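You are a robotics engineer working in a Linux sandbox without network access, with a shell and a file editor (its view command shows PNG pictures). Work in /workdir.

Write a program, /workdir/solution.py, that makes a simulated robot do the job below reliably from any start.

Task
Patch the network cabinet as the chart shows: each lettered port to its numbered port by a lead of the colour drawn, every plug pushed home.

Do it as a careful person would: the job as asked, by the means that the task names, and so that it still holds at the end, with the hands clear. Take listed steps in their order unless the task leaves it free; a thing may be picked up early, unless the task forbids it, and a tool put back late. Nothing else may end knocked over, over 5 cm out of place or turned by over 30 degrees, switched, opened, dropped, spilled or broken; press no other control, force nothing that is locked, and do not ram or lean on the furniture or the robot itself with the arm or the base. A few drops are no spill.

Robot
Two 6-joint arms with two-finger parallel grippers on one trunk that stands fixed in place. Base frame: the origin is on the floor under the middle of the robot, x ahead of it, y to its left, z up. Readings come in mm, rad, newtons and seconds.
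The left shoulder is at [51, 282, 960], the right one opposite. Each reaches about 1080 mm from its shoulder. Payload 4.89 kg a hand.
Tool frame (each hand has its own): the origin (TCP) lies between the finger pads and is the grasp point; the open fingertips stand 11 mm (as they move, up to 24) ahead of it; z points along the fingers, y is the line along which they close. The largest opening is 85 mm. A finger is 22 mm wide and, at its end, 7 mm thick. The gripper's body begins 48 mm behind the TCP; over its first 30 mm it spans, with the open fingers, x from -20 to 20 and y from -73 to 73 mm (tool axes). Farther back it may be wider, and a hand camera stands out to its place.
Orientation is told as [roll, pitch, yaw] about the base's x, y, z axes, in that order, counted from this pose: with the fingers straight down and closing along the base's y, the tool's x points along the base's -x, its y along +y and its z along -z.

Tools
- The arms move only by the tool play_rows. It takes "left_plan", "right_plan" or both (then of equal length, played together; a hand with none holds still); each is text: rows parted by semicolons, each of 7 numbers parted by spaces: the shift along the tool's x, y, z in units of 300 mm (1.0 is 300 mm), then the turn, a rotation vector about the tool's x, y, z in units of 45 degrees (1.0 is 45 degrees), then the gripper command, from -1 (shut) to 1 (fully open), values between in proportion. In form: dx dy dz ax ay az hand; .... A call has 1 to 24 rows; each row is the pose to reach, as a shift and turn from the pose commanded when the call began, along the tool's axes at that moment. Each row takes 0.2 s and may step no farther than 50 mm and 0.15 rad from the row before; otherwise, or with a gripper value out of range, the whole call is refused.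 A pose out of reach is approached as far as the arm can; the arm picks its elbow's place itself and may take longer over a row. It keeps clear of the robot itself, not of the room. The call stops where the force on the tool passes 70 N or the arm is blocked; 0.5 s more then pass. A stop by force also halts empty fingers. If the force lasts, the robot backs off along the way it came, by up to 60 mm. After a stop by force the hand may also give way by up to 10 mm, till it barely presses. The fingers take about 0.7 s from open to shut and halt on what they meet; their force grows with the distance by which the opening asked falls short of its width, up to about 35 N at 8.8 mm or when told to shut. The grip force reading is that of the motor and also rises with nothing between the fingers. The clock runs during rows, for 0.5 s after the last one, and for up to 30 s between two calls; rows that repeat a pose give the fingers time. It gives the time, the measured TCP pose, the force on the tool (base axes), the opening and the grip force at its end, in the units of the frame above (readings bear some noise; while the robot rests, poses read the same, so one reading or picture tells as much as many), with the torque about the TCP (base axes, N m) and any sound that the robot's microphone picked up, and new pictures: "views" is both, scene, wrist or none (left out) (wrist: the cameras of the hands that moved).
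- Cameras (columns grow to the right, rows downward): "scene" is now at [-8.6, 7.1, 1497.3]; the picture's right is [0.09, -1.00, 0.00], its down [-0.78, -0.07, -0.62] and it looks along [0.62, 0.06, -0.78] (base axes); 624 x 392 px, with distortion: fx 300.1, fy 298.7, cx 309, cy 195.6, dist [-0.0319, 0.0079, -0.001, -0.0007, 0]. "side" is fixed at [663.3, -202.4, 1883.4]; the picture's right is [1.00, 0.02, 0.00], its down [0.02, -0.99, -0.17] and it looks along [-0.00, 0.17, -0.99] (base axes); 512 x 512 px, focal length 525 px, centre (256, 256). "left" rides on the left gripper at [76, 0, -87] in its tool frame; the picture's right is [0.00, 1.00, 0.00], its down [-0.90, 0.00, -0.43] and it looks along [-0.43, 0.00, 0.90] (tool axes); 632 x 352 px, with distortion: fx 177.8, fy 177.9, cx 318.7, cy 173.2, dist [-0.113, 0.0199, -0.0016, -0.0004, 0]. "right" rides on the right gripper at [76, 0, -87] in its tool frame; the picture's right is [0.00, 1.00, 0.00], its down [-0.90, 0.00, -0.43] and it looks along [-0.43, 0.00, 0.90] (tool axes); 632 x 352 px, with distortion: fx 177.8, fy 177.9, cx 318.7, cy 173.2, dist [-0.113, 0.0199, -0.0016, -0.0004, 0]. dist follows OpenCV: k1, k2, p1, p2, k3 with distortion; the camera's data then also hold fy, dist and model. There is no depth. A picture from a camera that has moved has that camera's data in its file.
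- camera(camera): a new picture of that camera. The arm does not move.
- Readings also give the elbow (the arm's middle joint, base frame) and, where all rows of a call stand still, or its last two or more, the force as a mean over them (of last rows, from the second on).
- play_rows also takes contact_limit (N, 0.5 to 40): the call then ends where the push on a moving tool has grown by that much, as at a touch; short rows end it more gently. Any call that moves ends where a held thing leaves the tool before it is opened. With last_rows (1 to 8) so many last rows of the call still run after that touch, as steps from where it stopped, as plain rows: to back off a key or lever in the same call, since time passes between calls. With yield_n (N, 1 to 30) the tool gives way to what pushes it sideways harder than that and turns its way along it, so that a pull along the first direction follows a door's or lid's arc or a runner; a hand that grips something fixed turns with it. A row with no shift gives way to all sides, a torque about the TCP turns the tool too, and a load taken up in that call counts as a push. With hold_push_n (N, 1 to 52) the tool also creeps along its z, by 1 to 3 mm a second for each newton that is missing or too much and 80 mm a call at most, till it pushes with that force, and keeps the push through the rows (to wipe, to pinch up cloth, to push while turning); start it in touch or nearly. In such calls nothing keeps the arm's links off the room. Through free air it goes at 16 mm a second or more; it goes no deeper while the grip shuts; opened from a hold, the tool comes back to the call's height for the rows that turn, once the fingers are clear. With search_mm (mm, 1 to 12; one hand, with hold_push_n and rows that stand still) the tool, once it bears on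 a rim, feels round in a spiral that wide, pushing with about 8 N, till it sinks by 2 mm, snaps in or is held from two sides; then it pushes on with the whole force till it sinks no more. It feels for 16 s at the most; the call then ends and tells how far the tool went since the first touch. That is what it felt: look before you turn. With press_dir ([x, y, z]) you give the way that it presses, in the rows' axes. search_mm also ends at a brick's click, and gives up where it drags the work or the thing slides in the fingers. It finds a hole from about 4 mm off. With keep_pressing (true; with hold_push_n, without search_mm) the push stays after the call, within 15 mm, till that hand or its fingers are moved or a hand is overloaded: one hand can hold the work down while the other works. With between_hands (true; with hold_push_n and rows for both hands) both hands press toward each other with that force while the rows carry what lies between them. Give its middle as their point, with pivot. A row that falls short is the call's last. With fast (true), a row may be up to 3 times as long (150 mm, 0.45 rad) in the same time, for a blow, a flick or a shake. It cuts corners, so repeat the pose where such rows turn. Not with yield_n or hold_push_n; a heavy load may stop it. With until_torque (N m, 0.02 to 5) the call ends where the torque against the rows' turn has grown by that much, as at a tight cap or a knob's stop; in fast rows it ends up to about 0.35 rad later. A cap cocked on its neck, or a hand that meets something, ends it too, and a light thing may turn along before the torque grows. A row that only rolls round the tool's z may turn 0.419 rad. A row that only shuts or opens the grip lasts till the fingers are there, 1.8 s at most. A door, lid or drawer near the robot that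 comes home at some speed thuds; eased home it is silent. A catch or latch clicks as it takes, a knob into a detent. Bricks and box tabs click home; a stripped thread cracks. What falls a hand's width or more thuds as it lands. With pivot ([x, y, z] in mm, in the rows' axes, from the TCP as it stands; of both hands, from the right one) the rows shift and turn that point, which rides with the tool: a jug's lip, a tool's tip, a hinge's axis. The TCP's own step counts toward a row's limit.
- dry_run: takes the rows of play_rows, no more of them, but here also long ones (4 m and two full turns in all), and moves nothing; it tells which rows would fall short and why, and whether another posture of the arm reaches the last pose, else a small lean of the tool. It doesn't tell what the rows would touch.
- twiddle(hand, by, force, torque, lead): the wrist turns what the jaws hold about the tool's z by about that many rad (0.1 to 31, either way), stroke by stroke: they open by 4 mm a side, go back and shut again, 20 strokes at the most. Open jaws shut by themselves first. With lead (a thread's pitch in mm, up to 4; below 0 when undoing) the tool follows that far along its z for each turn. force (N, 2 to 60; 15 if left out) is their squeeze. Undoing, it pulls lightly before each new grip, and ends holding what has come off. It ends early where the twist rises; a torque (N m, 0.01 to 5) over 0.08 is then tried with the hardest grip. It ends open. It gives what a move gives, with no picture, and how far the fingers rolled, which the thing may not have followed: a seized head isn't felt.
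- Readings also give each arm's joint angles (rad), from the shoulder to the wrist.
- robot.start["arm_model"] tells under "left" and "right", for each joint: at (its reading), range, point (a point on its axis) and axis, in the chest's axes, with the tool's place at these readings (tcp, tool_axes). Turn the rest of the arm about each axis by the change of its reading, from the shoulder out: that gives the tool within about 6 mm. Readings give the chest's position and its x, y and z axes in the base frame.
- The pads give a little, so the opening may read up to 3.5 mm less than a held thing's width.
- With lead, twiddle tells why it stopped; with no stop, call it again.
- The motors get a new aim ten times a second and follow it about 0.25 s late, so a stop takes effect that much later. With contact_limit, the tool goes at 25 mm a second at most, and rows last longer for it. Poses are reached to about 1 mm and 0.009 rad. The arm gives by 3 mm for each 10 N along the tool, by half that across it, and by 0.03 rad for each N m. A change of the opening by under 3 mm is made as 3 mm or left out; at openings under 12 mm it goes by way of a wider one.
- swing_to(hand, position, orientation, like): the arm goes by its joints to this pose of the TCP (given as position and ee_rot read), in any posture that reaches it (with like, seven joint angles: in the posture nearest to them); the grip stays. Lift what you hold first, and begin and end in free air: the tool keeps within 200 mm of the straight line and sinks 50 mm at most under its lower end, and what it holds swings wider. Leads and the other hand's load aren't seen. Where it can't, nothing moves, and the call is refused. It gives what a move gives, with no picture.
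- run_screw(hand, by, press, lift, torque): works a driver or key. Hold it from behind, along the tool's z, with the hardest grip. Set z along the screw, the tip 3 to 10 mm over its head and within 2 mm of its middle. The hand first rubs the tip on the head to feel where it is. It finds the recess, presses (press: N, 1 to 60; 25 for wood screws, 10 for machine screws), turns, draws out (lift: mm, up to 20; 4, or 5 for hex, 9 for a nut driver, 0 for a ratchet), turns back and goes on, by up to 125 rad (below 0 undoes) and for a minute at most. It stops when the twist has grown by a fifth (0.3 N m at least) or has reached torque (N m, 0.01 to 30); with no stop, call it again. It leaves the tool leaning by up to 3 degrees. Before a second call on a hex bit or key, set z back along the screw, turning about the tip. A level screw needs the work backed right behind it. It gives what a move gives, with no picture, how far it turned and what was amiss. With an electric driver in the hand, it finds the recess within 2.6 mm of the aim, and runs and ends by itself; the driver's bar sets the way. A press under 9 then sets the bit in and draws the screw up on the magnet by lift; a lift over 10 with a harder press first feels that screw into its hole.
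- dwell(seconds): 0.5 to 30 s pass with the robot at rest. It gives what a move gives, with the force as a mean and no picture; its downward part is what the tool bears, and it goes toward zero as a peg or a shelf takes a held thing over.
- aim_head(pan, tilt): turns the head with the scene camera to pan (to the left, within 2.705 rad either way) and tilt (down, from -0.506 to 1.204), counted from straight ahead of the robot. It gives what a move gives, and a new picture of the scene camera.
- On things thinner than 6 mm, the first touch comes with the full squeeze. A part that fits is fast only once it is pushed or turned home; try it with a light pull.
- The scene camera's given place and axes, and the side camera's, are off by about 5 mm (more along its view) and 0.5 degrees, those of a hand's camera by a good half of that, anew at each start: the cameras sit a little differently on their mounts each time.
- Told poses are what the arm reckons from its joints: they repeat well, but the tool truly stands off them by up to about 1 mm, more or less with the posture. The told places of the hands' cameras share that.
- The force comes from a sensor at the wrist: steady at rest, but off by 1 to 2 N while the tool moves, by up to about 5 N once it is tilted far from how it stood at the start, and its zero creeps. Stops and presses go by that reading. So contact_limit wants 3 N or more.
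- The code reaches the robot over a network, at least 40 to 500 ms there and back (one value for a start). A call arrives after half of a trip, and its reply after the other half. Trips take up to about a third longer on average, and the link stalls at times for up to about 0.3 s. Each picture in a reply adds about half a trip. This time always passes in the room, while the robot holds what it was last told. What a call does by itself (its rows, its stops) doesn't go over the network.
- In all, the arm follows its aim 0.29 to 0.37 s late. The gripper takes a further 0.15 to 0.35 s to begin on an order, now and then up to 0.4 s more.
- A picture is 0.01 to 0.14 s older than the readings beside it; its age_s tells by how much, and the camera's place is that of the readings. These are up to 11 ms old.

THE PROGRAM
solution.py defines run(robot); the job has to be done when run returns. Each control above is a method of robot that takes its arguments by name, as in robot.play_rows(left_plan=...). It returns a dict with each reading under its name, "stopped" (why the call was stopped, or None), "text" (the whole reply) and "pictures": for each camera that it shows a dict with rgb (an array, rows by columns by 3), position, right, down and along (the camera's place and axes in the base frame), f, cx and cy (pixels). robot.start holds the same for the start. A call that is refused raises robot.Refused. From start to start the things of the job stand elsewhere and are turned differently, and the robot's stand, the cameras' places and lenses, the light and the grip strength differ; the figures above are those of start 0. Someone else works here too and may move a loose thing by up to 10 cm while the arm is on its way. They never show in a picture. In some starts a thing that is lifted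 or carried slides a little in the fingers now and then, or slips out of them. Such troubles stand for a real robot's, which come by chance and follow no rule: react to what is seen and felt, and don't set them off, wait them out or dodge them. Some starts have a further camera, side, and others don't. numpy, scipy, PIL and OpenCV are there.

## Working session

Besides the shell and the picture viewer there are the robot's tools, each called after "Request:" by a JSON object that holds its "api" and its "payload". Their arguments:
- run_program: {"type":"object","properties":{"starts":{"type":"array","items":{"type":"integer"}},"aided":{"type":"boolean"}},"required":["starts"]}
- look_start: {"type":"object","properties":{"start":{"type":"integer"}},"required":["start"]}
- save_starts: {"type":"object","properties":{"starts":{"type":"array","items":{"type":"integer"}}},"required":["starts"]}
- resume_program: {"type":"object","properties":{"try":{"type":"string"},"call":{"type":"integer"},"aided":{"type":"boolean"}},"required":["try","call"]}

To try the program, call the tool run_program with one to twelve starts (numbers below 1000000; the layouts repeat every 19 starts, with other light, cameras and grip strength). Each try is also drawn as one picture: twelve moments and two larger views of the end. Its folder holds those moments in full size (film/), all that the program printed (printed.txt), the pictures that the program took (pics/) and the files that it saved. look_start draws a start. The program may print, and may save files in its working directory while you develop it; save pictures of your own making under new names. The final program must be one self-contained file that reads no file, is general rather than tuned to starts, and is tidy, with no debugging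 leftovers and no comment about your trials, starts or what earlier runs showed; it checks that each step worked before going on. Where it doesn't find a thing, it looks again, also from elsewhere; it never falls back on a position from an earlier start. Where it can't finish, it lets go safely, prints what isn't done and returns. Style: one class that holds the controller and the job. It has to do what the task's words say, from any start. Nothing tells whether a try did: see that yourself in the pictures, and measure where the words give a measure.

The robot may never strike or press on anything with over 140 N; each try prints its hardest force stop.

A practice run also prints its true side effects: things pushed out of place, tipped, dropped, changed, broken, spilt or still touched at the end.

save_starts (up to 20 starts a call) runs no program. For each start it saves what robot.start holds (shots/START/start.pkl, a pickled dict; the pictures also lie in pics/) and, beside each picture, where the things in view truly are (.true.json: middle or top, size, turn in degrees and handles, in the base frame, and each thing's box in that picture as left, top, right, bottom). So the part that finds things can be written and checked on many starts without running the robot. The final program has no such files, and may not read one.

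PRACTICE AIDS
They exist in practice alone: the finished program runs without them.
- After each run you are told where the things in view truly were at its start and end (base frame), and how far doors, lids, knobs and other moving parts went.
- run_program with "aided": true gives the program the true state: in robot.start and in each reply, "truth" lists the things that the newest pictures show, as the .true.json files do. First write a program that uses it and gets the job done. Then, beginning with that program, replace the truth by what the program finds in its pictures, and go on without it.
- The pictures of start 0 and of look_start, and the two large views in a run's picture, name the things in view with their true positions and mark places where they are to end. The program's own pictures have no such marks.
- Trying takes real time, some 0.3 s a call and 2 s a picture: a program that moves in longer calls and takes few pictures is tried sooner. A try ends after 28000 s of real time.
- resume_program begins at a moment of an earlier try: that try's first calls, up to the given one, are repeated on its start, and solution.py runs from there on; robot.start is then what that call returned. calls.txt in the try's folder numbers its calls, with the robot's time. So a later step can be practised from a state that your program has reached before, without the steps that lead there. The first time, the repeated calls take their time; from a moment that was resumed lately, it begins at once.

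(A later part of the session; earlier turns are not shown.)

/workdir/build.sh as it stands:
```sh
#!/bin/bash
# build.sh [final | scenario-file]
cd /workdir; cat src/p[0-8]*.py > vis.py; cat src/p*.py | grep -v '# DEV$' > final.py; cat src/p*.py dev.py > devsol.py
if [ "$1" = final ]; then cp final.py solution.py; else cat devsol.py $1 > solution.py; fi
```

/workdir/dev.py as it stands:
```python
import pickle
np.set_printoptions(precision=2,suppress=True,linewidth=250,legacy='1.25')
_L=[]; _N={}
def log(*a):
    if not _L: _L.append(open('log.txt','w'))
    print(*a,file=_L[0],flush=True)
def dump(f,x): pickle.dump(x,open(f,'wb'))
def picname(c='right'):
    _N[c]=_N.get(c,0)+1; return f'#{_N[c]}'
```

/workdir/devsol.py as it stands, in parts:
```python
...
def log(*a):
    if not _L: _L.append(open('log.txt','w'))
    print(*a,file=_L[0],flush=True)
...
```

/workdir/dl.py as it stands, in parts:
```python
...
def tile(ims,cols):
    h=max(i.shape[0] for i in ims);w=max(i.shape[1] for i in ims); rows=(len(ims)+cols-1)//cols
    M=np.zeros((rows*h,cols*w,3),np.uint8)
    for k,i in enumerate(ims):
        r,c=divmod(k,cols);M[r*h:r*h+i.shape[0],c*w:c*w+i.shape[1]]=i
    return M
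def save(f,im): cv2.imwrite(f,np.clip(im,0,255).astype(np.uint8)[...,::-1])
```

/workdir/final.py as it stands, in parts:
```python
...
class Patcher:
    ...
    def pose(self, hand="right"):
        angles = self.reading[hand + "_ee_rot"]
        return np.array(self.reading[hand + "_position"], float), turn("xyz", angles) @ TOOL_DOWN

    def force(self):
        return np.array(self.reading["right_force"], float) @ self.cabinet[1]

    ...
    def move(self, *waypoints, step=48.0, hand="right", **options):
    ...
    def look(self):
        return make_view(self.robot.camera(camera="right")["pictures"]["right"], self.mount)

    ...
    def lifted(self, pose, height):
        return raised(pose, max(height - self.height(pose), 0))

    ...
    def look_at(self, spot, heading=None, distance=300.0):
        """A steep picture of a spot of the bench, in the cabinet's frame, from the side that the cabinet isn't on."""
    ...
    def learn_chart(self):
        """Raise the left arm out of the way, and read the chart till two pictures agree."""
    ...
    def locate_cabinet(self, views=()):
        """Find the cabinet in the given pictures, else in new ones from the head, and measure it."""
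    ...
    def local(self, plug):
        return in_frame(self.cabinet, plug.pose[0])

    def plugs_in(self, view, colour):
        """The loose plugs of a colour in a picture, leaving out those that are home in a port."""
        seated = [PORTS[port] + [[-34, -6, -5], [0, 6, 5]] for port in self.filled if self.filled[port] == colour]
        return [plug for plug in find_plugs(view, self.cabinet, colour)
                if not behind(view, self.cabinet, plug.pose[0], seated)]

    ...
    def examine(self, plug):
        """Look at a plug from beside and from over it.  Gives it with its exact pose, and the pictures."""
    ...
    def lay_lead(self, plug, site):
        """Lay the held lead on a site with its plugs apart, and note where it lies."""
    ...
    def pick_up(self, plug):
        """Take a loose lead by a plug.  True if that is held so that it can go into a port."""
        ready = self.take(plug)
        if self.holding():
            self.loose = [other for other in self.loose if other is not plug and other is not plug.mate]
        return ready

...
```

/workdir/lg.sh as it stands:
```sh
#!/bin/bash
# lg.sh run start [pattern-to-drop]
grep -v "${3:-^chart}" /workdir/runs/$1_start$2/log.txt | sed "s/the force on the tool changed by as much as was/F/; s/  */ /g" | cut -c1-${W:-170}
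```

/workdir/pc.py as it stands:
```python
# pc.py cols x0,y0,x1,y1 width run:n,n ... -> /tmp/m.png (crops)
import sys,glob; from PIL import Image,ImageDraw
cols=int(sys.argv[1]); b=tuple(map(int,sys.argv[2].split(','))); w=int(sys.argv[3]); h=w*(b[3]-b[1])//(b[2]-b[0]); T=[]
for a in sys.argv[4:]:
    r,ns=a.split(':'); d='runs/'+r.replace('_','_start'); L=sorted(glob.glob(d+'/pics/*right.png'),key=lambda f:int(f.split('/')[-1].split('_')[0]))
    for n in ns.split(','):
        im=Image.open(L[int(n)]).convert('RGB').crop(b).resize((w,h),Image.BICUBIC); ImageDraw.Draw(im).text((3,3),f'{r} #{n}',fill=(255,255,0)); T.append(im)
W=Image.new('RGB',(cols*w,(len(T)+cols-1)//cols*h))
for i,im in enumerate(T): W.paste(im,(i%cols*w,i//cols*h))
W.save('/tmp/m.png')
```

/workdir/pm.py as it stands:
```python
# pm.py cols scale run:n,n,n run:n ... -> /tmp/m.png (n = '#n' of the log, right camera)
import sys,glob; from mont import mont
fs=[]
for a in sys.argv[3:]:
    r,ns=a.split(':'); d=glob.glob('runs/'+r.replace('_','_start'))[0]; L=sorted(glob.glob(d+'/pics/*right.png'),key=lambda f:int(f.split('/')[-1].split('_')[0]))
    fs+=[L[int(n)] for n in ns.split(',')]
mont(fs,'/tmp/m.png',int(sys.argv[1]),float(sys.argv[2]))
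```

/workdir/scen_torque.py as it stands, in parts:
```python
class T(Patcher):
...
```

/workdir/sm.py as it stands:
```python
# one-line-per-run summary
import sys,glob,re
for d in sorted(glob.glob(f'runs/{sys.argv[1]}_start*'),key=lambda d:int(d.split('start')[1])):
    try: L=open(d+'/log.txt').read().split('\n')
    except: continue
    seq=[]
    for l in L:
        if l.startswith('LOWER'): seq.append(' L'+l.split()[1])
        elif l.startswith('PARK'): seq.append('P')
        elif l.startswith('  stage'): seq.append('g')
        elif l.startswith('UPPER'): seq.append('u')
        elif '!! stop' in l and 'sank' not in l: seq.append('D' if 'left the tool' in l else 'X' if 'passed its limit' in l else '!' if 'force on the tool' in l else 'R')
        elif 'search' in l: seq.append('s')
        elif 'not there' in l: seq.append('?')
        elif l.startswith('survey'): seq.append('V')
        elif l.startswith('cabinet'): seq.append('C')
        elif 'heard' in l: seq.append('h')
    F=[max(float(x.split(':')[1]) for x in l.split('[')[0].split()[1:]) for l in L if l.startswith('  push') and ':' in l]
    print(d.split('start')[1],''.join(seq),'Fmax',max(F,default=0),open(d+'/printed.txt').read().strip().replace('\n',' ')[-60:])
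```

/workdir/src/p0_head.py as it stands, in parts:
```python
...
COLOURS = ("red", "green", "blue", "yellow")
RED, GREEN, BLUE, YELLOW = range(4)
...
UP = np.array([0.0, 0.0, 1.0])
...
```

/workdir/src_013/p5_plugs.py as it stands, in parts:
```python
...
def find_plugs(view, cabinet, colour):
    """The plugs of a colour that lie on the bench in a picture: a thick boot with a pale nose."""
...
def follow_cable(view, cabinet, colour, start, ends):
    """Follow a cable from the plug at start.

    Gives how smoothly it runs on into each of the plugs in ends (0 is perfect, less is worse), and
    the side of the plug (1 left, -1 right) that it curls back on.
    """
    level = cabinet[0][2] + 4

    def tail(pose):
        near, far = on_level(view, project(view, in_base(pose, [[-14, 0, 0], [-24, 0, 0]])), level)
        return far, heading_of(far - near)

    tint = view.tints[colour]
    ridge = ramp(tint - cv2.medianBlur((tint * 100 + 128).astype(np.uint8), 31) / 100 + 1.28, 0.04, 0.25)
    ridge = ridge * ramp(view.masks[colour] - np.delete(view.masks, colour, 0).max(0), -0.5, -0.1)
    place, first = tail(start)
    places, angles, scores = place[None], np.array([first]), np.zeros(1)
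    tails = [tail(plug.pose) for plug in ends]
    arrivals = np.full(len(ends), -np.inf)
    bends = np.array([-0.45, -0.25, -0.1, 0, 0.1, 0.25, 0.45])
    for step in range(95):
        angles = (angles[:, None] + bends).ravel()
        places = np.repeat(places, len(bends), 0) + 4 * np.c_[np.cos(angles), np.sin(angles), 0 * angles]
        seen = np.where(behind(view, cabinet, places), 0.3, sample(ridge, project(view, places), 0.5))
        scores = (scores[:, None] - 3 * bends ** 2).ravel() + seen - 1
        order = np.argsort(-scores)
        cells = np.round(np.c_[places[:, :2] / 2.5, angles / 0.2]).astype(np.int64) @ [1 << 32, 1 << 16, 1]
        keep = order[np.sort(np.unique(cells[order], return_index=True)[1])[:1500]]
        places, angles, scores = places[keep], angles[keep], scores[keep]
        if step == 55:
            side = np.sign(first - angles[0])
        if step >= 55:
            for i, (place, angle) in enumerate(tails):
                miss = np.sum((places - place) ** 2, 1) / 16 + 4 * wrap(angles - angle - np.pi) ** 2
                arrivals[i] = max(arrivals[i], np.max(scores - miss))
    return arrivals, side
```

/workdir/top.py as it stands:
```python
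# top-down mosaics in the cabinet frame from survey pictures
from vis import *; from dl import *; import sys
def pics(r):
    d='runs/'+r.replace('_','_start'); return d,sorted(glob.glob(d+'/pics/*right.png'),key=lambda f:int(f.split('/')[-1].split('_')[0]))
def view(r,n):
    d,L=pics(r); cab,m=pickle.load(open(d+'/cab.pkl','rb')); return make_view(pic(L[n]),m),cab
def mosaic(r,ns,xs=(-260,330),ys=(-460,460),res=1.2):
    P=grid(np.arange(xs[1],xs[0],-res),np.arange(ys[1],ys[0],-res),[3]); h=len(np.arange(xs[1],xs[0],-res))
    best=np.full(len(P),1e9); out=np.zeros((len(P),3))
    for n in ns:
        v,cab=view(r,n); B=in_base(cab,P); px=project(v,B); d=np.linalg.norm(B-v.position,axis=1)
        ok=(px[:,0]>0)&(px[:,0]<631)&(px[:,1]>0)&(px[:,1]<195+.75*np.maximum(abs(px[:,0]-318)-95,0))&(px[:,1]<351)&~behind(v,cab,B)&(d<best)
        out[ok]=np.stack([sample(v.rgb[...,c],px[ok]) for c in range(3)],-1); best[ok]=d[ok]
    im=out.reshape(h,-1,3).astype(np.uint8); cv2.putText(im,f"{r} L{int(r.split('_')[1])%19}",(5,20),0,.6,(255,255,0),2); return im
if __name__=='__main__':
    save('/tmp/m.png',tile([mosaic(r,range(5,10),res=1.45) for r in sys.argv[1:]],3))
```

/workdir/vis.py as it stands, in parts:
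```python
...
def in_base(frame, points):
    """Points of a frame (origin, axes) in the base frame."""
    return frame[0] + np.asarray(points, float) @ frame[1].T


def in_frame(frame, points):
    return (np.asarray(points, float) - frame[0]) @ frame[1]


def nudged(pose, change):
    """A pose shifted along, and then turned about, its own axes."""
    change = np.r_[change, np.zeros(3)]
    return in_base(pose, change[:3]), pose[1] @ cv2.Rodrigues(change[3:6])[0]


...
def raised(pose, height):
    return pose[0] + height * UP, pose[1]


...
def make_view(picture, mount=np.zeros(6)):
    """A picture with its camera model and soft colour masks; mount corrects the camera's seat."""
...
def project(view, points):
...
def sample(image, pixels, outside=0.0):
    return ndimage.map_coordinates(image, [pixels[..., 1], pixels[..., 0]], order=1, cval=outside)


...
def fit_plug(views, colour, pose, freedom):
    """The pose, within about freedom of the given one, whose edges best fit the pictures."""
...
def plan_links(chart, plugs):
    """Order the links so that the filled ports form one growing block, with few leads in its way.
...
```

```bash
cd /workdir && python3 sm.py 016; for s in 59 71 73; do echo == $s; grep "^chart\|ERR\|^   p\|push\|search\|inhand" runs/016_start$s/log.txt | sed 's/  */ /g' | cut -c1-140; done; echo; ./lg.sh 016 68 "pic\|^   p\|cand\|chart" | cut -c1-130 | head -60
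```

```text
59 CV L1uu Fmax 0 
68 CV L1g L1g L1sg L1u Fmax 0 
71 CV L1uu Fmax 0 
73 CV L1uu Fmax 0 
== 59
chart #1 0.6 0.75 True True [ 630.3 290.6 1640. ] [-0.016, -0.059, 0.0, 1.098, 2.438, 1.553, 0.0]
 inhand [-0.52 -0.31] tilt 0.011 0.31
ERR 1 [0, 0]
 p [-2. -0.4 -0. ] [0.1 0.2 0.5] [ 0.02 0.08 -0.03] [ 0.02 0.1 -0.04]
 p [ 0.9 -0.1 -0.1] [0.1 0.4 0.5] [-0.01 0.1 -0.01] [-0.01 0.12 -0.02]
 p [2.9 0.3 0.3] [-3.3 0.9 1. ] [-0.01 0.07 0. ] [-0.02 0.03 -0.02]
 p [5.9 0.4 0. ] [-3.3 0.1 0.3] [-0.01 0.14 -0.03] [-0.01 0.08 -0.03]
 p [7.3 0.5 0.3] [-8.7 1.7 1.8] [0.02 0.13 0.02] [-0.01 -0. -0.02]
 p [7.7 0.5 0.2] [-12. -0.3 1.2] [-0.03 0.23 -0.04] [-0.02 0.01 -0.03]
 p [8.7 0.4 0. ] [-13.1 -0.3 1.5] [-0. 0.28 -0.04] [ 0.01 0.05 -0.03]
 p [10.3 0.2 0.1] [-12.3 1.2 -0.8] [0.03 0.32 0.01] [ 0. 0.06 -0.01]
 p [12.8 0.3 0.2] [-8.8 -0.4 -1.1] [ 0.02 0.25 -0.03] [ 0.03 0.05 -0.02]
 push True
 inhand [ 0.41 -0.32] tilt -0.04 0.71
ERR 10 [0, 0.08]
 p [-2. 0.3 -1.2] [ 0.2 -0.1 -0.2] [ 0.03 0.03 -0.01] [ 0.03 0.03 -0.01]
 p [ 0.7 0.4 -0.2] [ 0.1 0.2 -0.4] [-0.02 -0. -0.02] [-0.03 -0.01 -0.03]
 p [ 3.2 0.4 -0.2] [-3.2 0.8 0. ] [-0.05 0.02 -0.02] [-0.07 -0.05 -0.03]
 p [ 5.8 0.6 -0.3] [-3.4 0.2 -0.2] [-0.01 0.06 -0.01] [-0.02 -0.01 -0. ]
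 p [ 6.9 0.4 -0.1] [-8.9 0.6 2.5] [0.02 0.17 0.03] [0.01 0.05 0.04]
 p [ 6.8 0.4 -0.1] [-14.5 0.6 1.3] [-0.04 0.26 0.07] [-0.05 -0.01 0.1 ]
 p [ 6.9 0.5 -0.1] [-17.3 0.7 1.8] [-0.03 0.34 0.1 ] [-0.04 0.02 0.13]
 p [ 6.9 0.4 -0.1] [-20.4 0.8 2.2] [-0.04 0.37 0.12] [-0.05 -0. 0.15]
 p [ 7.1 0.4 -0.1] [-26.2 1.5 2.9] [-0.03 0.47 0.16] [-0.06 -0.01 0.19]
 push False
 inhand [-0.15 -0.5 ] tilt -0.026 0.7
ERR 10 [0, 0]
 p [-2.2 0.4 0.3] [-0.3 0.2 0.3] [-0.05 -0. 0.03] [-0.05 0. 0.02]
 p [ 1.2 0.1 -0.4] [-0.5 -0.3 0.6] [ 0.02 -0.04 0.02] [ 0.03 -0.03 0.03]
 p [ 3.4 0.7 -0. ] [-3.4 2.2 1.1] [0.06 0.05 0.08] [0.01 0.02 0.02]
 p [4.8 0.6 0.4] [-6.3 2.2 1.8] [0.04 0.08 0.08] [0. 0. 0.03]
 p [7.4 0.6 0.3] [-6.7 -0.6 1.4] [0.05 0.03 0.03] [ 0.06 -0.07 0.05]
 p [8.5 0.7 0.3] [-11.9 2.9 3. ] [0.08 0.17 0.11] [ 0.02 -0.01 0.05]
 p [9.4 0.7 0.1] [-13. 0.7 0.7] [0.02 0.25 0.05] [0.01 0.01 0.04]
 p [12.1 0.7 0.2] [-8.9 -0.2 -0.5] [0.05 0.19 0.04] [0.05 0. 0.05]
 push True
== 71
chart #1 0.6 0.75 True True [ 630.1 290.4 1639.6] [-0.012, -0.059, 0.0, 1.1, 2.438, 1.557, -0.005]
 inhand [-0.51 0.7 ] tilt 0.005 0.23
ERR 1 [0, 0]
 p [-1.7 -1.2 0.3] [-0.3 -0.1 -0.1] [ 0.01 -0.06 0.01] [ 0.01 -0.07 0.01]
 p [ 1.5 -1.1 0. ] [-0.3 -0.4 0.4] [ 0.04 -0.06 0.02] [ 0.05 -0.05 0.03]
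 p [ 3.7 -0.7 0.1] [-2.4 0.5 1.7] [0.1 0.03 0.04] [0.09 0.03 0.03]
 p [ 5.9 -0.8 0.3] [-3.2 0.4 1.5] [0. 0.01 0.01] [-0.01 -0.01 -0. ]
 p [ 8.2 -0.7 0.3] [-7.8 0.8 2.8] [0.04 0.1 0.03] [0.03 0.01 0.01]
 p [ 9.2 -0.7 0.3] [-10.1 0.6 1.5] [0.06 0.18 0.03] [0.04 0.01 0.01]
 p [10.2 -0.6 0.3] [-11. -0.9 0.7] [0.07 0.13 0. ] [ 0.08 -0.08 0.01]
 p [11.2 -0.6 0.3] [-12.4 0.5 1.4] [0.05 0.18 0.03] [ 0.04 -0.05 0.01]
 p [12.8 -0.8 0.3] [-12.7 0.8 1.3] [0.07 0.2 0.03] [ 0.06 -0.04 0. ]
 push True
 inhand [-0.53 0.69] tilt -0.005 0.24
ERR 10 [0, 0.08]
 p [-2. -0.8 0. ] [ 0.4 -0.3 0.2] [0.14 0.02 0.02] [0.14 0.03 0.03]
 p [ 1. -0.8 -0.4] [ 0.5 0.3 -0.1] [0.06 0.01 0.01] [ 0.05 0.02 -0. ]
 p [ 3.4 -0.4 -0.2] [-0.6 0.9 1. ] [ 0.06 -0. 0.03] [0.04 0.02 0.01]
 p [ 6.1 -0.8 -0.1] [-3.6 0.8 0.9] [0.05 0.04 0.01] [ 0.04 -0.01 -0.01]
 p [ 7. -0.7 0.1] [-8.3 -0. 1.2] [0.02 0.18 0.04] [0.02 0.04 0.06]
 p [ 7.4 -0.7 0.1] [-15.5 0.2 2.2] [0.07 0.25 0.05] [ 0.07 -0.01 0.07]
 p [ 7.7 -0.8 0.1] [-18.1 2. 2.8] [0. 0.26 0.08] [-0.03 -0.05 0.06]
 p [ 7.7 -0.9 0.1] [-22.9 -1.4 1.7] [0.01 0.31 0.09] [ 0.04 -0.12 0.16]
 p [ 7.8 -0.9 -0. ] [-25.6 0.2 2.2] [0.01 0.36 0.11] [ 0.01 -0.12 0.14]
 p [ 8.9 -0.9 0.6] [-29.1 0.6 3.5] [0.01 0.42 0.13] [-0. -0.12 0.16]
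 push False
 inhand [-0.39 0.53] tilt 0.007 0.25
ERR 10 [0, 0]
 p [-1.8 -0.8 -0.4] [-0.1 -0.1 -0.2] [0.04 0.06 0.02] [0.05 0.05 0.03]
 p [ 1. -0.9 -0.2] [-0.4 -0.1 -0.3] [0.03 0.03 0.02] [0.03 0.01 0.02]
 p [ 3.8 -0.6 -0.1] [-2.5 0.1 -0.2] [0.08 0.05 0.03] [ 0.08 -0.01 0.03]
 p [ 6.3 -0.7 -0.1] [-3.9 0.4 0.2] [0.01 0.05 0.02] [-0. -0.02 0.01]
 p [ 8.2 -0.6 -0.3] [-8.1 0.3 1.3] [0.09 0.07 0.03] [ 0.08 -0.06 0.02]
 p [ 9.4 -0.7 -0.2] [-11.1 0.5 1.7] [0.12 0.17 0.05] [ 0.11 -0.01 0.03]
 p [11. -0.6 -0.3] [-9.2 1.1 1.1] [0.06 0.14 0.02] [ 0.04 -0.02 -0.01]
 p [13.4 -0.6 -0.1] [-9.6 -0.6 1.4] [-0.01 0.08 0. ] [ 0.01 -0.09 0. ]
 push True
== 73
chart #1 0.6 0.75 True True [ 630.2 290.3 1640.5] [-0.014, -0.059, 0.0, 1.096, 2.436, 1.555, -0.005]
 inhand [0.52 0.27] tilt 0.001 0.24
ERR 1 [0, 0]
 p [-2.1 -0.5 0.3] [-0.1 -0.3 -0.6] [-0.05 -0.04 -0.01] [-0.04 -0.07 0. ]
 p [ 1. -0.1 -0.1] [-0.1 -0.6 -0.2] [-0.01 -0.02 0. ] [-0. -0.03 0.02]
 p [ 3.2 -0.4 0.1] [-2.5 -1.5 0.2] [-0.03 0.03 -0.04] [ 0. -0.02 0. ]
 p [ 6.2 -0.4 0.1] [-3.8 -1.1 1.4] [0.04 0.09 0. ] [0.06 0.05 0.03]
 p [ 7.8 -0.8 -0.1] [-8.9 -0.2 2.1] [0.05 0.17 0.03] [0.06 0.04 0.03]
 p [ 8.8 -0.6 -0. ] [-10.9 -0.5 2.1] [0.04 0.23 0.01] [0.05 0.06 0.01]
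 p [ 8.9 -0.7 0.1] [-13.5 -0.8 0.8] [0.03 0.33 0.01] [0.04 0.06 0.02]
 p [12. -0.6 -0. ] [-11.4 0.4 -0.4] [-0.02 0.17 0.01] [-0.03 -0.07 -0.01]
 push True
 inhand [0.14 0.13] tilt -0.014 0.5
ERR 10 [0, 0.08]
 p [-2.3 -0.5 0.3] [-0.3 0. -0.1] [ 0.1 -0.06 0.03] [ 0.1 -0.07 0.03]
 p [ 0.6 -0.8 0.4] [-0.3 0.5 -0.3] [ 0.04 -0.06 0.01] [ 0.02 -0.08 -0.01]
 p [ 2.7 -0.6 -0.1] [-2.6 -0.8 -0.2] [ 0.05 0.02 -0.01] [ 0.06 -0.04 0.02]
 p [ 5.3 -1. -0.3] [-4. 0.2 0.8] [ 0.1 -0.02 0.01] [ 0.09 -0.08 0.01]
 p [ 6.8 -1.1 -0.1] [-9.4 -0.5 1.4] [ 0.04 0.06 -0.04] [ 0.05 -0.1 -0.01]
 p [ 7.2 -1.1 -0.1] [-15.7 1.8 3.6] [0.15 0.15 0.09] [ 0.12 -0.09 0.07]
 p [ 7.2 -1.1 -0.2] [-18.6 1. 1.6] [0.1 0.26 0.09] [ 0.09 -0.09 0.09]
 p [ 7.3 -1.1 -0.3] [-21.3 0.8 2.1] [0.09 0.31 0.09] [ 0.08 -0.08 0.1 ]
 p [ 7.2 -1.1 -0.3] [-24.3 0.2 2.2] [0.11 0.33 0.11] [ 0.11 -0.12 0.14]
 p [ 7.4 -1.2 -0.3] [-29.4 -0.4 3.2] [0.1 0.43 0.1 ] [ 0.12 -0.1 0.15]
 push False
 inhand [0.43 0.38] tilt -0.014 0.49
ERR 10 [0, 0]
 p [-2.1 -0.1 -0.5] [0.2 0.9 0.4] [-0.05 0.09 -0.02] [-0.07 0.11 -0.05]
 p [ 1.3 -0.6 -0.6] [0.5 0.8 0.1] [-0.06 0.13 -0.02] [-0.08 0.14 -0.04]
 p [ 2.8 -0.4 -0.1] [-3.8 0. 1. ] [-0.04 0.09 -0.03] [-0.04 0.04 -0.03]
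 p [ 5.1 -0.3 -0. ] [-4.1 -0.1 0.6] [-0.08 0.14 -0.04] [-0.08 0.07 -0.04]
 p [ 6.7 -0.5 0.1] [-7.8 1.5 2. ] [0.01 0.2 0.03] [-0.02 0.09 -0.01]
 p [ 8. -0.5 0.2] [-11.1 -0.9 2.1] [ 0.03 0.23 -0.03] [ 0.05 0.05 -0.01]
 p [ 8. -0.5 0.1] [-15.1 1.8 2.6] [0.02 0.3 0.03] [-0.02 0.05 -0.02]
 p [10.1 -0.7 0.1] [-13.7 0.7 -0.5] [-0.04 0.37 -0.01] [-0.05 0.07 -0.04]
 p [13. -0.6 -0.1] [-9. -0.6 -1.3] [-0.05 0.4 -0.03] [-0.04 0.19 -0.02]
 push True

cabinet (array([ 2.39, -7.08, -3.41]), 0.035, array([ 0.82, 2.21, -2.61]))
survey 7 [4 4 4 4] [(0, 27, 255), (0, 71, 260), (0, 218, -88), (0, 260, -75), (1, -5, -217), (1, 39, -213), (1, 135, 254), (1, 179
LOWER 1 blue -1 58.1
 track 14 of 16 plugs 0 [0.61 0.47]
 zone []
 fit [-98.5 135.1 6. ] [ 0.05 -0. -1.56] 0.18
 grip 13.9 along -4 skew 0.0 [-3.4 0. 21.3] 0.16 True short 0.3 crowd 0.0
 stage 1.0 [-65. 120.]
 mate 2 41
LOWER 1 blue -1 136.8
 track 14 of 16 plugs 0 [0.58 0.22]
 zone []
 fit [-63.2 161.6 6.2] [ 0.03 -0.01 0.06] 0.23
 grip 13.9 along -4 skew 0.0 [-3.8 0. 21.2] 0.15 True short 0.1 crowd 0.0
 inhand [-0.03 0.14] tilt 0.012 0.38
 landed -51 110 -0.19 1.0 0.0
ERR 1 [0.13, 0]
 push False
 stage -1.0 [-65. 120.]
 mate 8 -32
LOWER 1 blue -1 268.2
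 track 14 of 16 plugs 0 [0.8 0.35]
 zone []
 fit [-64.4 145.4 7.4] [ 0.05 0.11 -0. ] 0.22
 grip 13.9 along -4 skew 0.0 [-4.4 0. 19.9] 0.15 True short 0.1 crowd 0.0
 inhand [1.16 0.14] tilt -0.011 0.38
 landed -47 124 -0.19 1.0 0.0
ERR 1 [-0.13, 0]
 push False
 search [ 5.1 -0.6 -2.5] None
 push False
 stage -1.0 [-65. 120.]
 mate 5 -34
LOWER 1 blue -1 422.1
 track 14 of 16 plugs 0 [1.04 0.58]
 zone []
 fit [-65.7 145.4 8.5] [ 0.05 0.18 -0.01] 0.21
 grip 13.9 along -4 skew 0.0 [-3.3 0. 19.8] 0.14 True short 0.2 crowd 0.0
 inhand [1.1 0.02] tilt 0.01 0.4
 landed -43 113 -0.02 1.0 0.0
ERR 1 [0, 0]
 push True
UPPER 10 510.5
 track 13 of 15 plugs 1 [1.45 0.59]
 mates [([-40.0, -34.0], -0.37, 1.0, -2.1, 3)]
 fit [-41.5 -34. 7.4] [-0.03 0.12 -0.41] 0.25
 grip 13.9 along -4 skew 0.0 [-4.3 0. 19.2] 0.15 True short -0.6 crowd 0.0
 inhand [ 0.9 -0.23] tilt 0.137 0.74
ERR 10 [0, 0]
 push True
```

```bash
cd /workdir; grep "ERR\|^   p\|push\|search" runs/016_start68/log.txt | sed 's/  */ /g; s/\] \[[^]]*\] \(\[[^]]*\]\)$/] \1/' | cut -c1-100 | head -36
```

```text
ERR 1 [0.13, 0]
 p [-2.2 0.4 -0.1] [-0.2 -0.2 -0.1] [-0.03 -0.03 0.02]
 p [ 0.9 -0.3 -0.1] [ 0.1 0. -0.2] [-0.07 0.09 -0.01]
 p [ 2.2 -0.2 0.1] [-5.6 -0.1 0.6] [-0.05 0.01 -0.02]
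 p [ 3.1 -0.3 0.2] [-10.5 2.1 1.1] [-0.13 0.01 -0.05]
 p [ 4.7 -0. 0.1] [-11.6 0.5 1.3] [-0.34 0.05 0.01]
 p [ 4.8 -0.1 0.2] [-16.1 0.5 2.3] [-0.23 0.07 0.04]
 p [ 5. -0.1 0.1] [-18.1 -0.8 0.9] [0.31 0.13 0. ]
 p [5.1 0. 0.3] [-23.7 0.1 1.2] [-0.35 0.14 0.05]
 p [ 5.3 -0.1 0.2] [-28.6 1.4 4.4] [-0.21 0.17 0.1 ]
 push False
ERR 1 [-0.13, 0]
 p [-2.1 0.4 -0.6] [-0.7 0.1 0.1] [-0.03 -0.12 0.02]
 p [ 0.9 -0.4 0.2] [-1.5 -0.7 1.1] [ 0.04 -0.01 0.02]
 p [ 1.9 -0.2 -0.1] [-7.5 -1.4 0.7] [ 0.03 -0.03 0.02]
 p [ 2.6 -0.7 -0.1] [-12.4 0.5 1.9] [ 0.03 -0.06 0.05]
 push False
 search [ 5.1 -0.6 -2.5] None
 p [ 5.3 -0.7 -2.4] [-9.1 -1.1 0.1] [0.13 0.02 0.03]
 p [ 5.2 -0.6 -2.3] [-11.3 -1.9 -0.9] [ 0.14 0. -0.01]
 p [ 5.8 -0.7 -2.4] [-16.7 -0.7 1.7] [ 0.19 -0.06 0. ]
 p [ 5.9 -0.7 -2.4] [-20.6 -0.5 -0.2] [-0.06 -0.08 0.06]
 p [ 5.6 -0.7 -2.4] [-23.9 -1. 2.8] [ 0.27 -0.05 0.01]
 p [ 5.7 -0.6 -2.4] [-27.9 1.6 1.3] [ 0.07 -0.26 -0.05]
 push False
ERR 1 [0, 0]
 p [-2. -0.5 -0.5] [-0.2 0.4 0.2] [-0.05 0.08 -0.04]
 p [ 0.8 -0.1 0.1] [-1.9 -0.2 1.4] [-0.06 0.06 -0.03]
 p [ 2.1 -0.2 -0.2] [-6.1 -1.5 0.9] [ 0.02 0.03 -0.01]
 p [ 4.6 -0.2 -0.1] [-5.1 0.7 1.2] [-0.07 0.09 -0.03]
 p [ 5.8 -0.3 0.2] [-10.1 0.7 1.9] [-0.01 -0.04 -0. ]
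 p [ 6.5 -0.4 0.1] [-13.3 0.6 2.5] [-0.01 0.04 -0.02]
 p [ 8.3 -0.4 0. ] [-11.8 -0.1 -0.7] [-0.06 0.11 -0.03]
 p [ 9.6 -0.3 0.2] [-11.7 -2.4 -0.8] [-0.06 0.05 -0.02]
 p [11.2 -0.2 0.2] [-13.8 0.9 1.8] [-0.07 0.08 -0.01]
 push True
```

```bash
cd /workdir && python3 - <<'E'
s=open('src/p5_plugs.py').read()
s=s.replace('''    Gives how smoothly it runs on into each of the plugs in ends (0 is perfect, less is worse), and
    the side of the plug (1 left, -1 right) that it curls back on.
''','''    Gives how smoothly it runs on into each of the plugs in ends (0 is perfect, less is worse), the
    side of the plug (1 left, -1 right) that it curls back on, and points along its first half.
''')
s=s.replace('''    places, angles, scores = place[None], np.array([first]), np.zeros(1)
''','''    paths, angles, scores = place[None, None], np.array([first]), np.zeros(1)
''')
s=s.replace("places = np.repeat(places, len(bends), 0) + 4","places = np.repeat(paths[:, -1], len(bends), 0) + 4")
s=s.replace('''        places, angles, scores = places[keep], angles[keep], scores[keep]
        if step == 55:
            side = np.sign(first - angles[0])
''','''        places, angles, scores = places[keep], angles[keep], scores[keep]
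        paths = np.concatenate([paths[keep // len(bends)], places[:, None]], 1)
        if step == 55:
            side, trail = np.sign(first - angles[0]), np.vstack([in_base(start, [[22, 0, 0]]), paths[0, :42]])
''')
s=s.replace('''    return arrivals, side
''','''    return arrivals, side, trail


def covered(view, plug, other):
    """How clearly a picture shows another plug's half lead lying across a plug's, from 0 to about 1."""
    trails = [np.concatenate(np.linspace(end.trail[:-1], end.trail[1:], 24, axis=1)) for end in (plug, other)]
    gaps = np.linalg.norm(trails[0][:, None, :2] - trails[1][:, :2], axis=2)
    shown = [sample(view.tints[end.colour], project(view, trail)) for end, trail in zip((plug, other), trails)]
    out = []
    while gaps.min() < 2.5:
        i, j = np.unravel_index(gaps.argmin(), gaps.shape)
        near = [np.linalg.norm(trail - trails[0][i], axis=1) for trail in trails]
        dips = [1 - tint[n < 6].min() / np.median(tint) for tint, n in zip(shown, near)]
        out.append((trails[0][i], dips))
        gaps[near[0] < 15] = 99
    return out
''')
open('src/p5_plugs.py','w').write(s)
E
./build.sh; cat > t25.py <<'E'
from top import *
R=sys.argv[1:]
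ims=[]
for r in R:
    done=[]
    cands=[]
    for n in range(5,11):
        try: v,cab=view(r,n)
        except Exception as e: continue
        P=[p for c in range(4) for p in find_plugs(v,cab,c) if p.score>.5 and np.linalg.norm((p.pose[0]-70*p.pose[1][:,0]-v.position)[:2])<200]
        for p in P: _,p.side,p.trail=follow_cable(v,cab,p.colour,p.pose,[])
        for a,b in combinations(P,2):
            if a.colour==b.colour: continue
            for x,d in covered(v,a,b): cands.append((np.linalg.norm((x-v.position)[:2]),x,d,a,b,v,n))
    for dist,x,d,a,b,v,n in sorted(cands,key=lambda c:c[0]):
        if any(np.linalg.norm(x-y)<12 for y in done): continue
        done.append(x); px=project(v,x)
        im=cv2.resize(cv2.getRectSubPix(v.rgb,(40,40),tuple(map(float,px))),(160,160),interpolation=cv2.INTER_CUBIC).clip(0,255).astype(np.uint8).copy()
        cv2.putText(im,f"L{int(r.split('_')[1])%19} {'RGBY'[a.colour]}{d[0]:.1f} {'RGBY'[b.colour]}{d[1]:.1f}",(2,14),0,.5,(0,0,0),1); ims.append(im)
save('/tmp/m.png',tile(ims,9))
E
ls -d runs/009* | tr '\n' ' '; time python3 t25.py 013_57 010_20 013_59 010_22 013_61 013_62 013_63 009_26 013_65 013_66 009_29 013_68 010_31 009_32 013_71 013_72 013_73 010_36 013_75
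```

```text
runs/009_start20 runs/009_start22 runs/009_start24 runs/009_start28 runs/009_start30 runs/009_start31 runs/009_start33 runs/009_start34 
real	2m35.272s
user	2m32.431s
sys	0m2.033s
```

View /tmp/m.png

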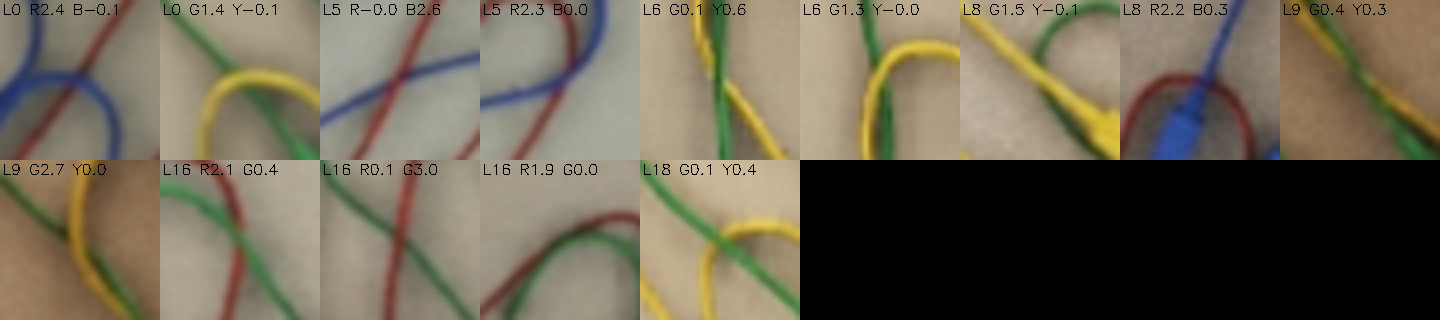

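```bash
cd /workdir && cp src/p5_plugs.py /tmp/p5_trail.py; cp src/p5_plugs.py p5_trail.py.bak; cp src_013/p5_plugs.py src/p5_plugs.py; ./build.sh; ./lg.sh 013 66 | grep -B3 "grip 1[58]\." | grep "pic\|fit\|grip" | cut -c1-90 | head -48;  ./lg.sh 013 62 | grep -B3 "grip 12\." | grep "pic\|fit\|grip" | cut -c1-90
```

```text
 pic #77 [-15. -89. 110.]
 pic #78 [ -47. -163. 87.]
 fit [ -41.2 -166.2 8.8] [ 0.45 0.1 -0.46] 0.33
 grip 18.4 along -4 skew 0.0 [-3.9 0. 19.4] 0.13 True short -0.1 crowd 0.0
 pic #83 [-31. -92. 110.]
 pic #84 [ -76. -159. 86.]
 fit [ -66.7 -162.7 7.5] [ 0. 0.04 -0.49] 0.62
 grip 18.4 along -4 skew 0.0 [-4.1 0. 20.9] 0.15 True short 0.0 crowd 0.0
 pic #86 [-42. -86. 111.]
 pic #87 [ -74. -159. 86.]
 fit [ -67.2 -162.4 7.6] [-0.05 -0.15 -0.44] 0.66
 grip 18.4 along 6 skew 0.0 [ 6.3 -0. 20.7] 0.15 False short -0.4 crowd 0.0
 pic #92 [-107. -211. 112.]
 pic #93 [ -75. -137. 86.]
 fit [ -65. -140.6 6.6] [ 0.07 -0. -0.44] 0.61
 grip 18.4 along -4 skew 0.0 [-4.5 0. 21.1] 0.15 True short -0.1 crowd 0.0
 pic #95 [-38. -64. 111.]
 pic #96 [ -70. -137. 85.]
 fit [ -62.6 -140.8 7.5] [-0.04 0.03 -0.42] 0.58
 grip 18.4 along 6 skew 0.0 [ 6.4 0. 19.5] 0.15 False short -0.1 crowd 0.0
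```

```bash
cd /workdir && diff -q src src_013; cat > t26.py <<'E'
from top import *
def test(r,a,b,c,xy):
    (v1,cab),(v2,_)=view(r,a),view(r,b)
    P=[p for v in (v1,v2) for p in find_plugs(v,cab,c)]
    p=min(P,key=lambda p:np.linalg.norm(in_frame(cab,p.pose[0])[:2]-xy)-300*p.weight)
    out=[]
    for roll in (0,.7,-.7,1.57):
        q,m=fit_plug([v1,v2],c,nudged(p.pose,[0,0,2*(roll!=0),roll,0,0]),[5,5,3,.3,.2,.3])
        e=Rotation.from_matrix(cab[1].T@q[1]).as_euler('xyz'); out.append(f'{e[0]:.2f},{e[1]:.2f},z{in_frame(cab,q[0])[2]:.1f}:{m:.2f}')
    print(r,a,out)
for a,xy in ((77,(-41,-166)),(83,(-67,-163)),(86,(-67,-162)),(92,(-65,-140)),(95,(-63,-141))): test('013_66',a,a+1,1,xy)
import re
for r in ('013_62','013_72','013_57'):
    L=open('runs/'+r.replace('_','_start')+'/log.txt').read().split('\n'); col=None
    for i,l in enumerate(L):
        if l.startswith('LOWER'): col=COLOURS.index(l.split()[2])
        if l.startswith('  fit'):
            g=next((x for x in L[i:i+4] if x.startswith('  grip')),None)
            if g and (not 13.8<float(g.split()[1])<14.2 or float(l.split()[-1])>.45):
                n=int(re.search(r'#(\d+)',L[i-1]).group(1)); xy=list(map(float,l.split('[')[1].split(']')[0].split()))[:2]
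                print(g[:22],end=' ')
                try: test(r,n-1,n,col,xy)
                except Exception as e: print(e)
E
python3 t26.py; python3 pc.py 4 220,60,420,230 380 013_66:77,78,84,87
```

```text
Files src/p0_head.py and src_013/p0_head.py differ
Files src/p2_chart.py and src_013/p2_chart.py differ
Files src/p9_job.py and src_013/p9_job.py differ
013_66 77 ['0.45,0.10,z8.8:0.33', '0.45,0.10,z8.8:0.33', '-1.23,0.06,z8.5:0.54', '1.90,0.13,z9.5:0.55']
013_66 83 ['0.00,0.04,z7.5:0.62', '0.65,0.11,z9.9:0.40', '-1.03,-0.12,z8.8:0.56', '2.25,0.07,z8.9:0.57']
013_66 86 ['-0.05,-0.15,z7.6:0.66', '0.66,0.08,z9.7:0.45', '-1.01,-0.17,z8.9:0.56', '1.20,-0.04,z4.7:0.62']
013_66 92 ['0.06,0.04,z6.8:0.61', '0.72,0.07,z9.1:0.39', '-0.95,0.01,z8.8:0.54', '0.74,0.05,z8.5:0.37']
013_66 95 ['-0.04,0.03,z7.5:0.58', '0.75,0.06,z9.2:0.37', '-0.94,-0.13,z9.3:0.50', '0.75,0.06,z9.0:0.38']
  grip 21.2 along 6 sk 013_62 41 ['0.05,0.09,z6.5:0.29', '0.05,0.09,z6.5:0.29', '-0.76,-0.16,z5.9:0.59', '1.82,-0.05,z7.5:0.52']
  grip 20.8 along -4 s 013_62 46 ['0.01,0.08,z5.5:0.28', '0.01,0.08,z5.5:0.28', '0.00,0.08,z5.5:0.29', '1.81,-0.00,z6.3:0.50']
  grip 3.2 along -46 s 013_62 51 ['0.03,0.09,z7.4:0.29', '0.03,0.09,z7.4:0.29', '-0.80,-0.13,z7.1:0.61', '1.82,-0.06,z8.2:0.53']
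  grip 3.2 along -46 s 013_62 57 ['0.06,0.07,z4.9:0.42', '0.07,0.08,z4.9:0.42', '-0.87,-0.24,z5.0:0.65', '1.66,0.05,z4.7:0.56']
  grip 2.8 along -46 s 013_62 161 ['0.01,0.18,z8.3:0.31', '1.25,0.17,z7.9:0.47', '0.02,0.18,z8.1:0.31', '1.59,0.24,z7.8:0.46']
  grip 12.1 along -4 s 013_72 22 ['0.08,0.06,z8.0:0.59', '0.32,-0.02,z8.8:0.62', '-0.46,0.06,z9.3:0.67', '1.61,0.09,z8.5:0.51']
  grip 18.4 along -4 s 013_72 27 ['0.12,0.18,z8.7:0.66', '0.87,0.26,z11.6:0.52', '-0.71,0.21,z11.8:0.35', '1.71,0.29,z4.4:0.72']
  grip 18.4 along 6 sk 013_72 32 ['0.80,0.19,z9.2:0.52', '0.89,0.26,z12.8:0.45', '-0.70,0.20,z10.9:0.32', '2.44,0.20,z10.7:0.42']
  grip 18.4 along -4 s 013_72 37 ['-0.05,0.08,z7.5:0.66', '0.89,0.25,z13.1:0.47', '-0.71,0.21,z11.1:0.35', '2.41,0.18,z10.8:0.45']
  grip 18.4 along 19 s 013_72 42 ['0.65,0.17,z8.9:0.56', '0.73,0.25,z10.1:0.53', '-0.76,0.21,z11.9:0.33', '2.38,0.17,z11.1:0.43']
  grip 18.4 along -4 s 013_72 47 ['0.74,0.25,z9.9:0.52', '0.83,0.26,z11.8:0.51', '-0.75,0.20,z11.3:0.29', '2.38,0.17,z10.8:0.40']
  grip 12.1 along 6 sk 013_72 52 ['-0.07,-0.17,z9.7:0.54', '0.35,-0.27,z8.4:0.54', '-0.53,-0.19,z5.2:0.51', '1.36,-0.08,z10.8:0.39']
  grip 18.0 along -4 s 013_72 67 ['-0.01,0.23,z5.2:0.64', '0.88,0.20,z8.8:0.46', '-0.66,0.19,z10.6:0.33', '1.57,0.27,z2.9:0.71']
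  grip 18.0 along 6 sk 013_72 72 ['-0.11,0.06,z6.7:0.63', '0.90,0.24,z11.8:0.49', '-0.66,0.20,z11.5:0.35', '2.47,0.19,z11.3:0.41']
  grip 20.6 along -4 s 013_57 37 ['0.04,-0.02,z5.9:0.20', '0.04,-0.02,z5.9:0.19', '0.04,-0.02,z5.9:0.22', '1.53,0.04,z5.8:0.42']
  grip 14.3 along 6 sk 013_57 52 ['-0.01,0.04,z16.3:0.27', '1.16,0.04,z16.0:0.38', '-0.12,0.04,z17.0:0.26', '1.23,0.04,z15.1:0.37']
```

View /tmp/m.png

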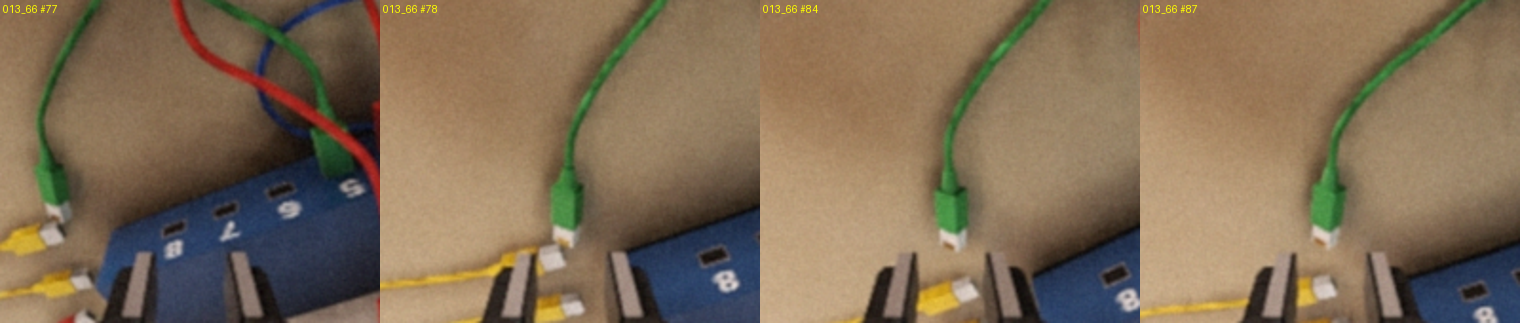

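```bash
cd /workdir; python3 pm.py 2 1.15 015_53:6,2,3 015_72:6
```

```text
(no output)
```

View /tmp/m.png

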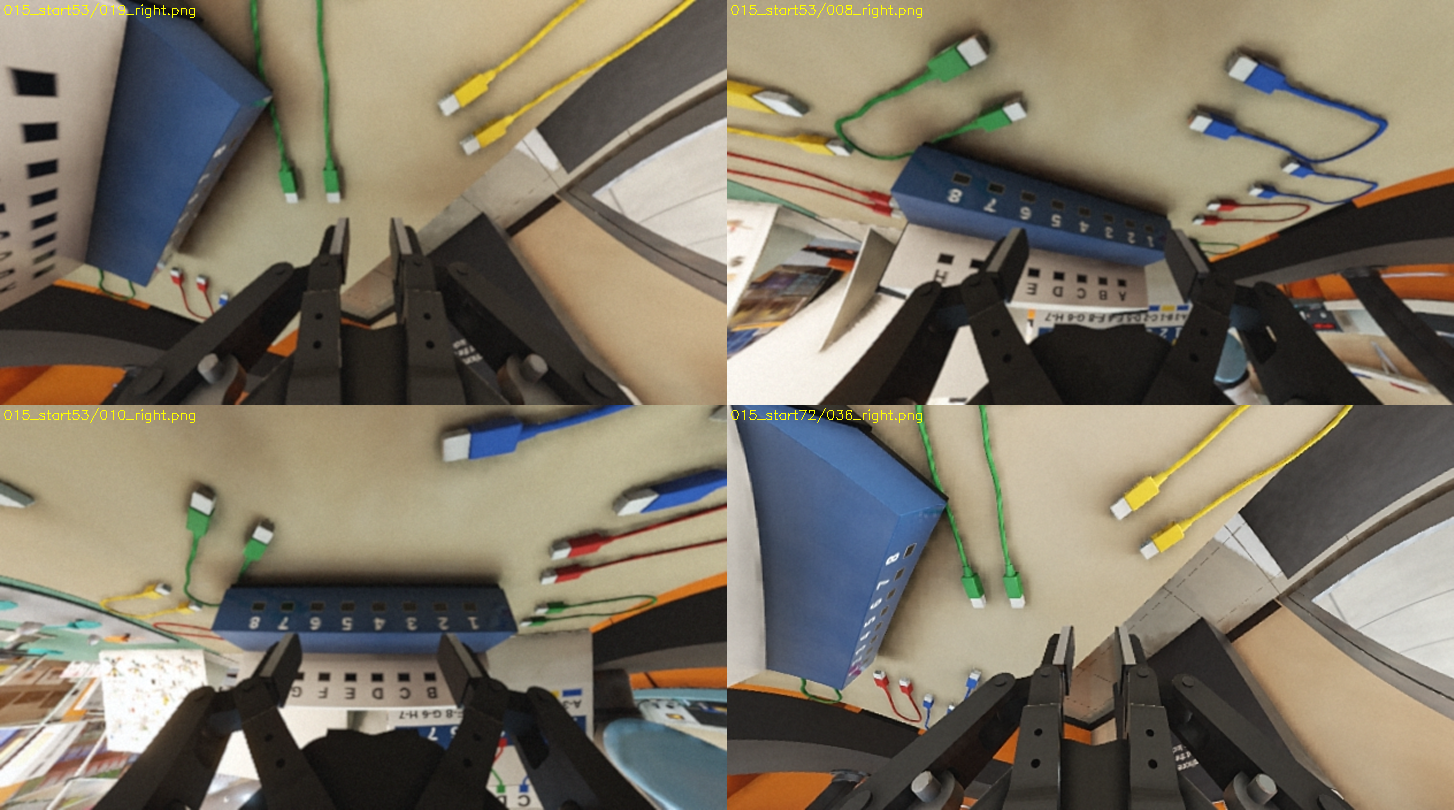

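```bash
cd /workdir && cat > scen_pin.py <<'E'

def run(robot):
    j = Patcher(robot)
    chart = j.learn_chart()
    j.locate_cabinet([make_view(robot.start["pictures"][n]) for n in ("scene", "right", "left")])
    robot.aim_head(pan=0.0, tilt=0.85)
    j.links = plan_links(chart, [])
    mode = int(robot.start["pictures"]["scene"]["rgb"].sum()) % 2
    p = min(j.plugs_in(j.look_at((-30, -160)), GREEN), key=lambda p: np.hypot(*(j.local(p)[:2] - [-55, -91])))
    log('LOWER', mode)
    p.mate = None; j.pick_up(p)
    j.move(raised(j.aim['right'], 4)); f0 = j.force(); log(f0)
    pos, axes = j.aim['right']; back = axes[:, 0] * [1, 1, 0]; out = j.cabinet[1] @ [-.68, -.73, 0]
    def go(pose, tag):
        j.move(pose, step=8); log(' F', tag, (j.force() - f0).round(0), j.reading.get('heard') or '')
        return np.linalg.norm(j.force() - f0) < 9
    if mode == 0:
        for k in range(1, 15):
            if not go((pos + 3 * k * out + back * (3 * k) ** 2 / 130, axes), k): break
            if k % 4 == 0: j.look()
    else:
        for k in range(1, 15):
            if not go((pos + 3.5 * k * out + back * 4 * k + UP * 5 * k, axes), k): break
            if k % 4 == 0: j.look()
    j.look()
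    p.side = 1
    if j.move(j.lifted(j.aim['right'], 300), step=25, contact_limit=4):
        j.lay_lead(p, nudged(j.cabinet, [-65, -20, 0]))
        for q in j.plugs_in(j.look_at((-100, -20)), GREEN)[:2]: j.examine(q)
    j.look()
E
./build.sh scen_pin.py
```

```text
(no output)
```

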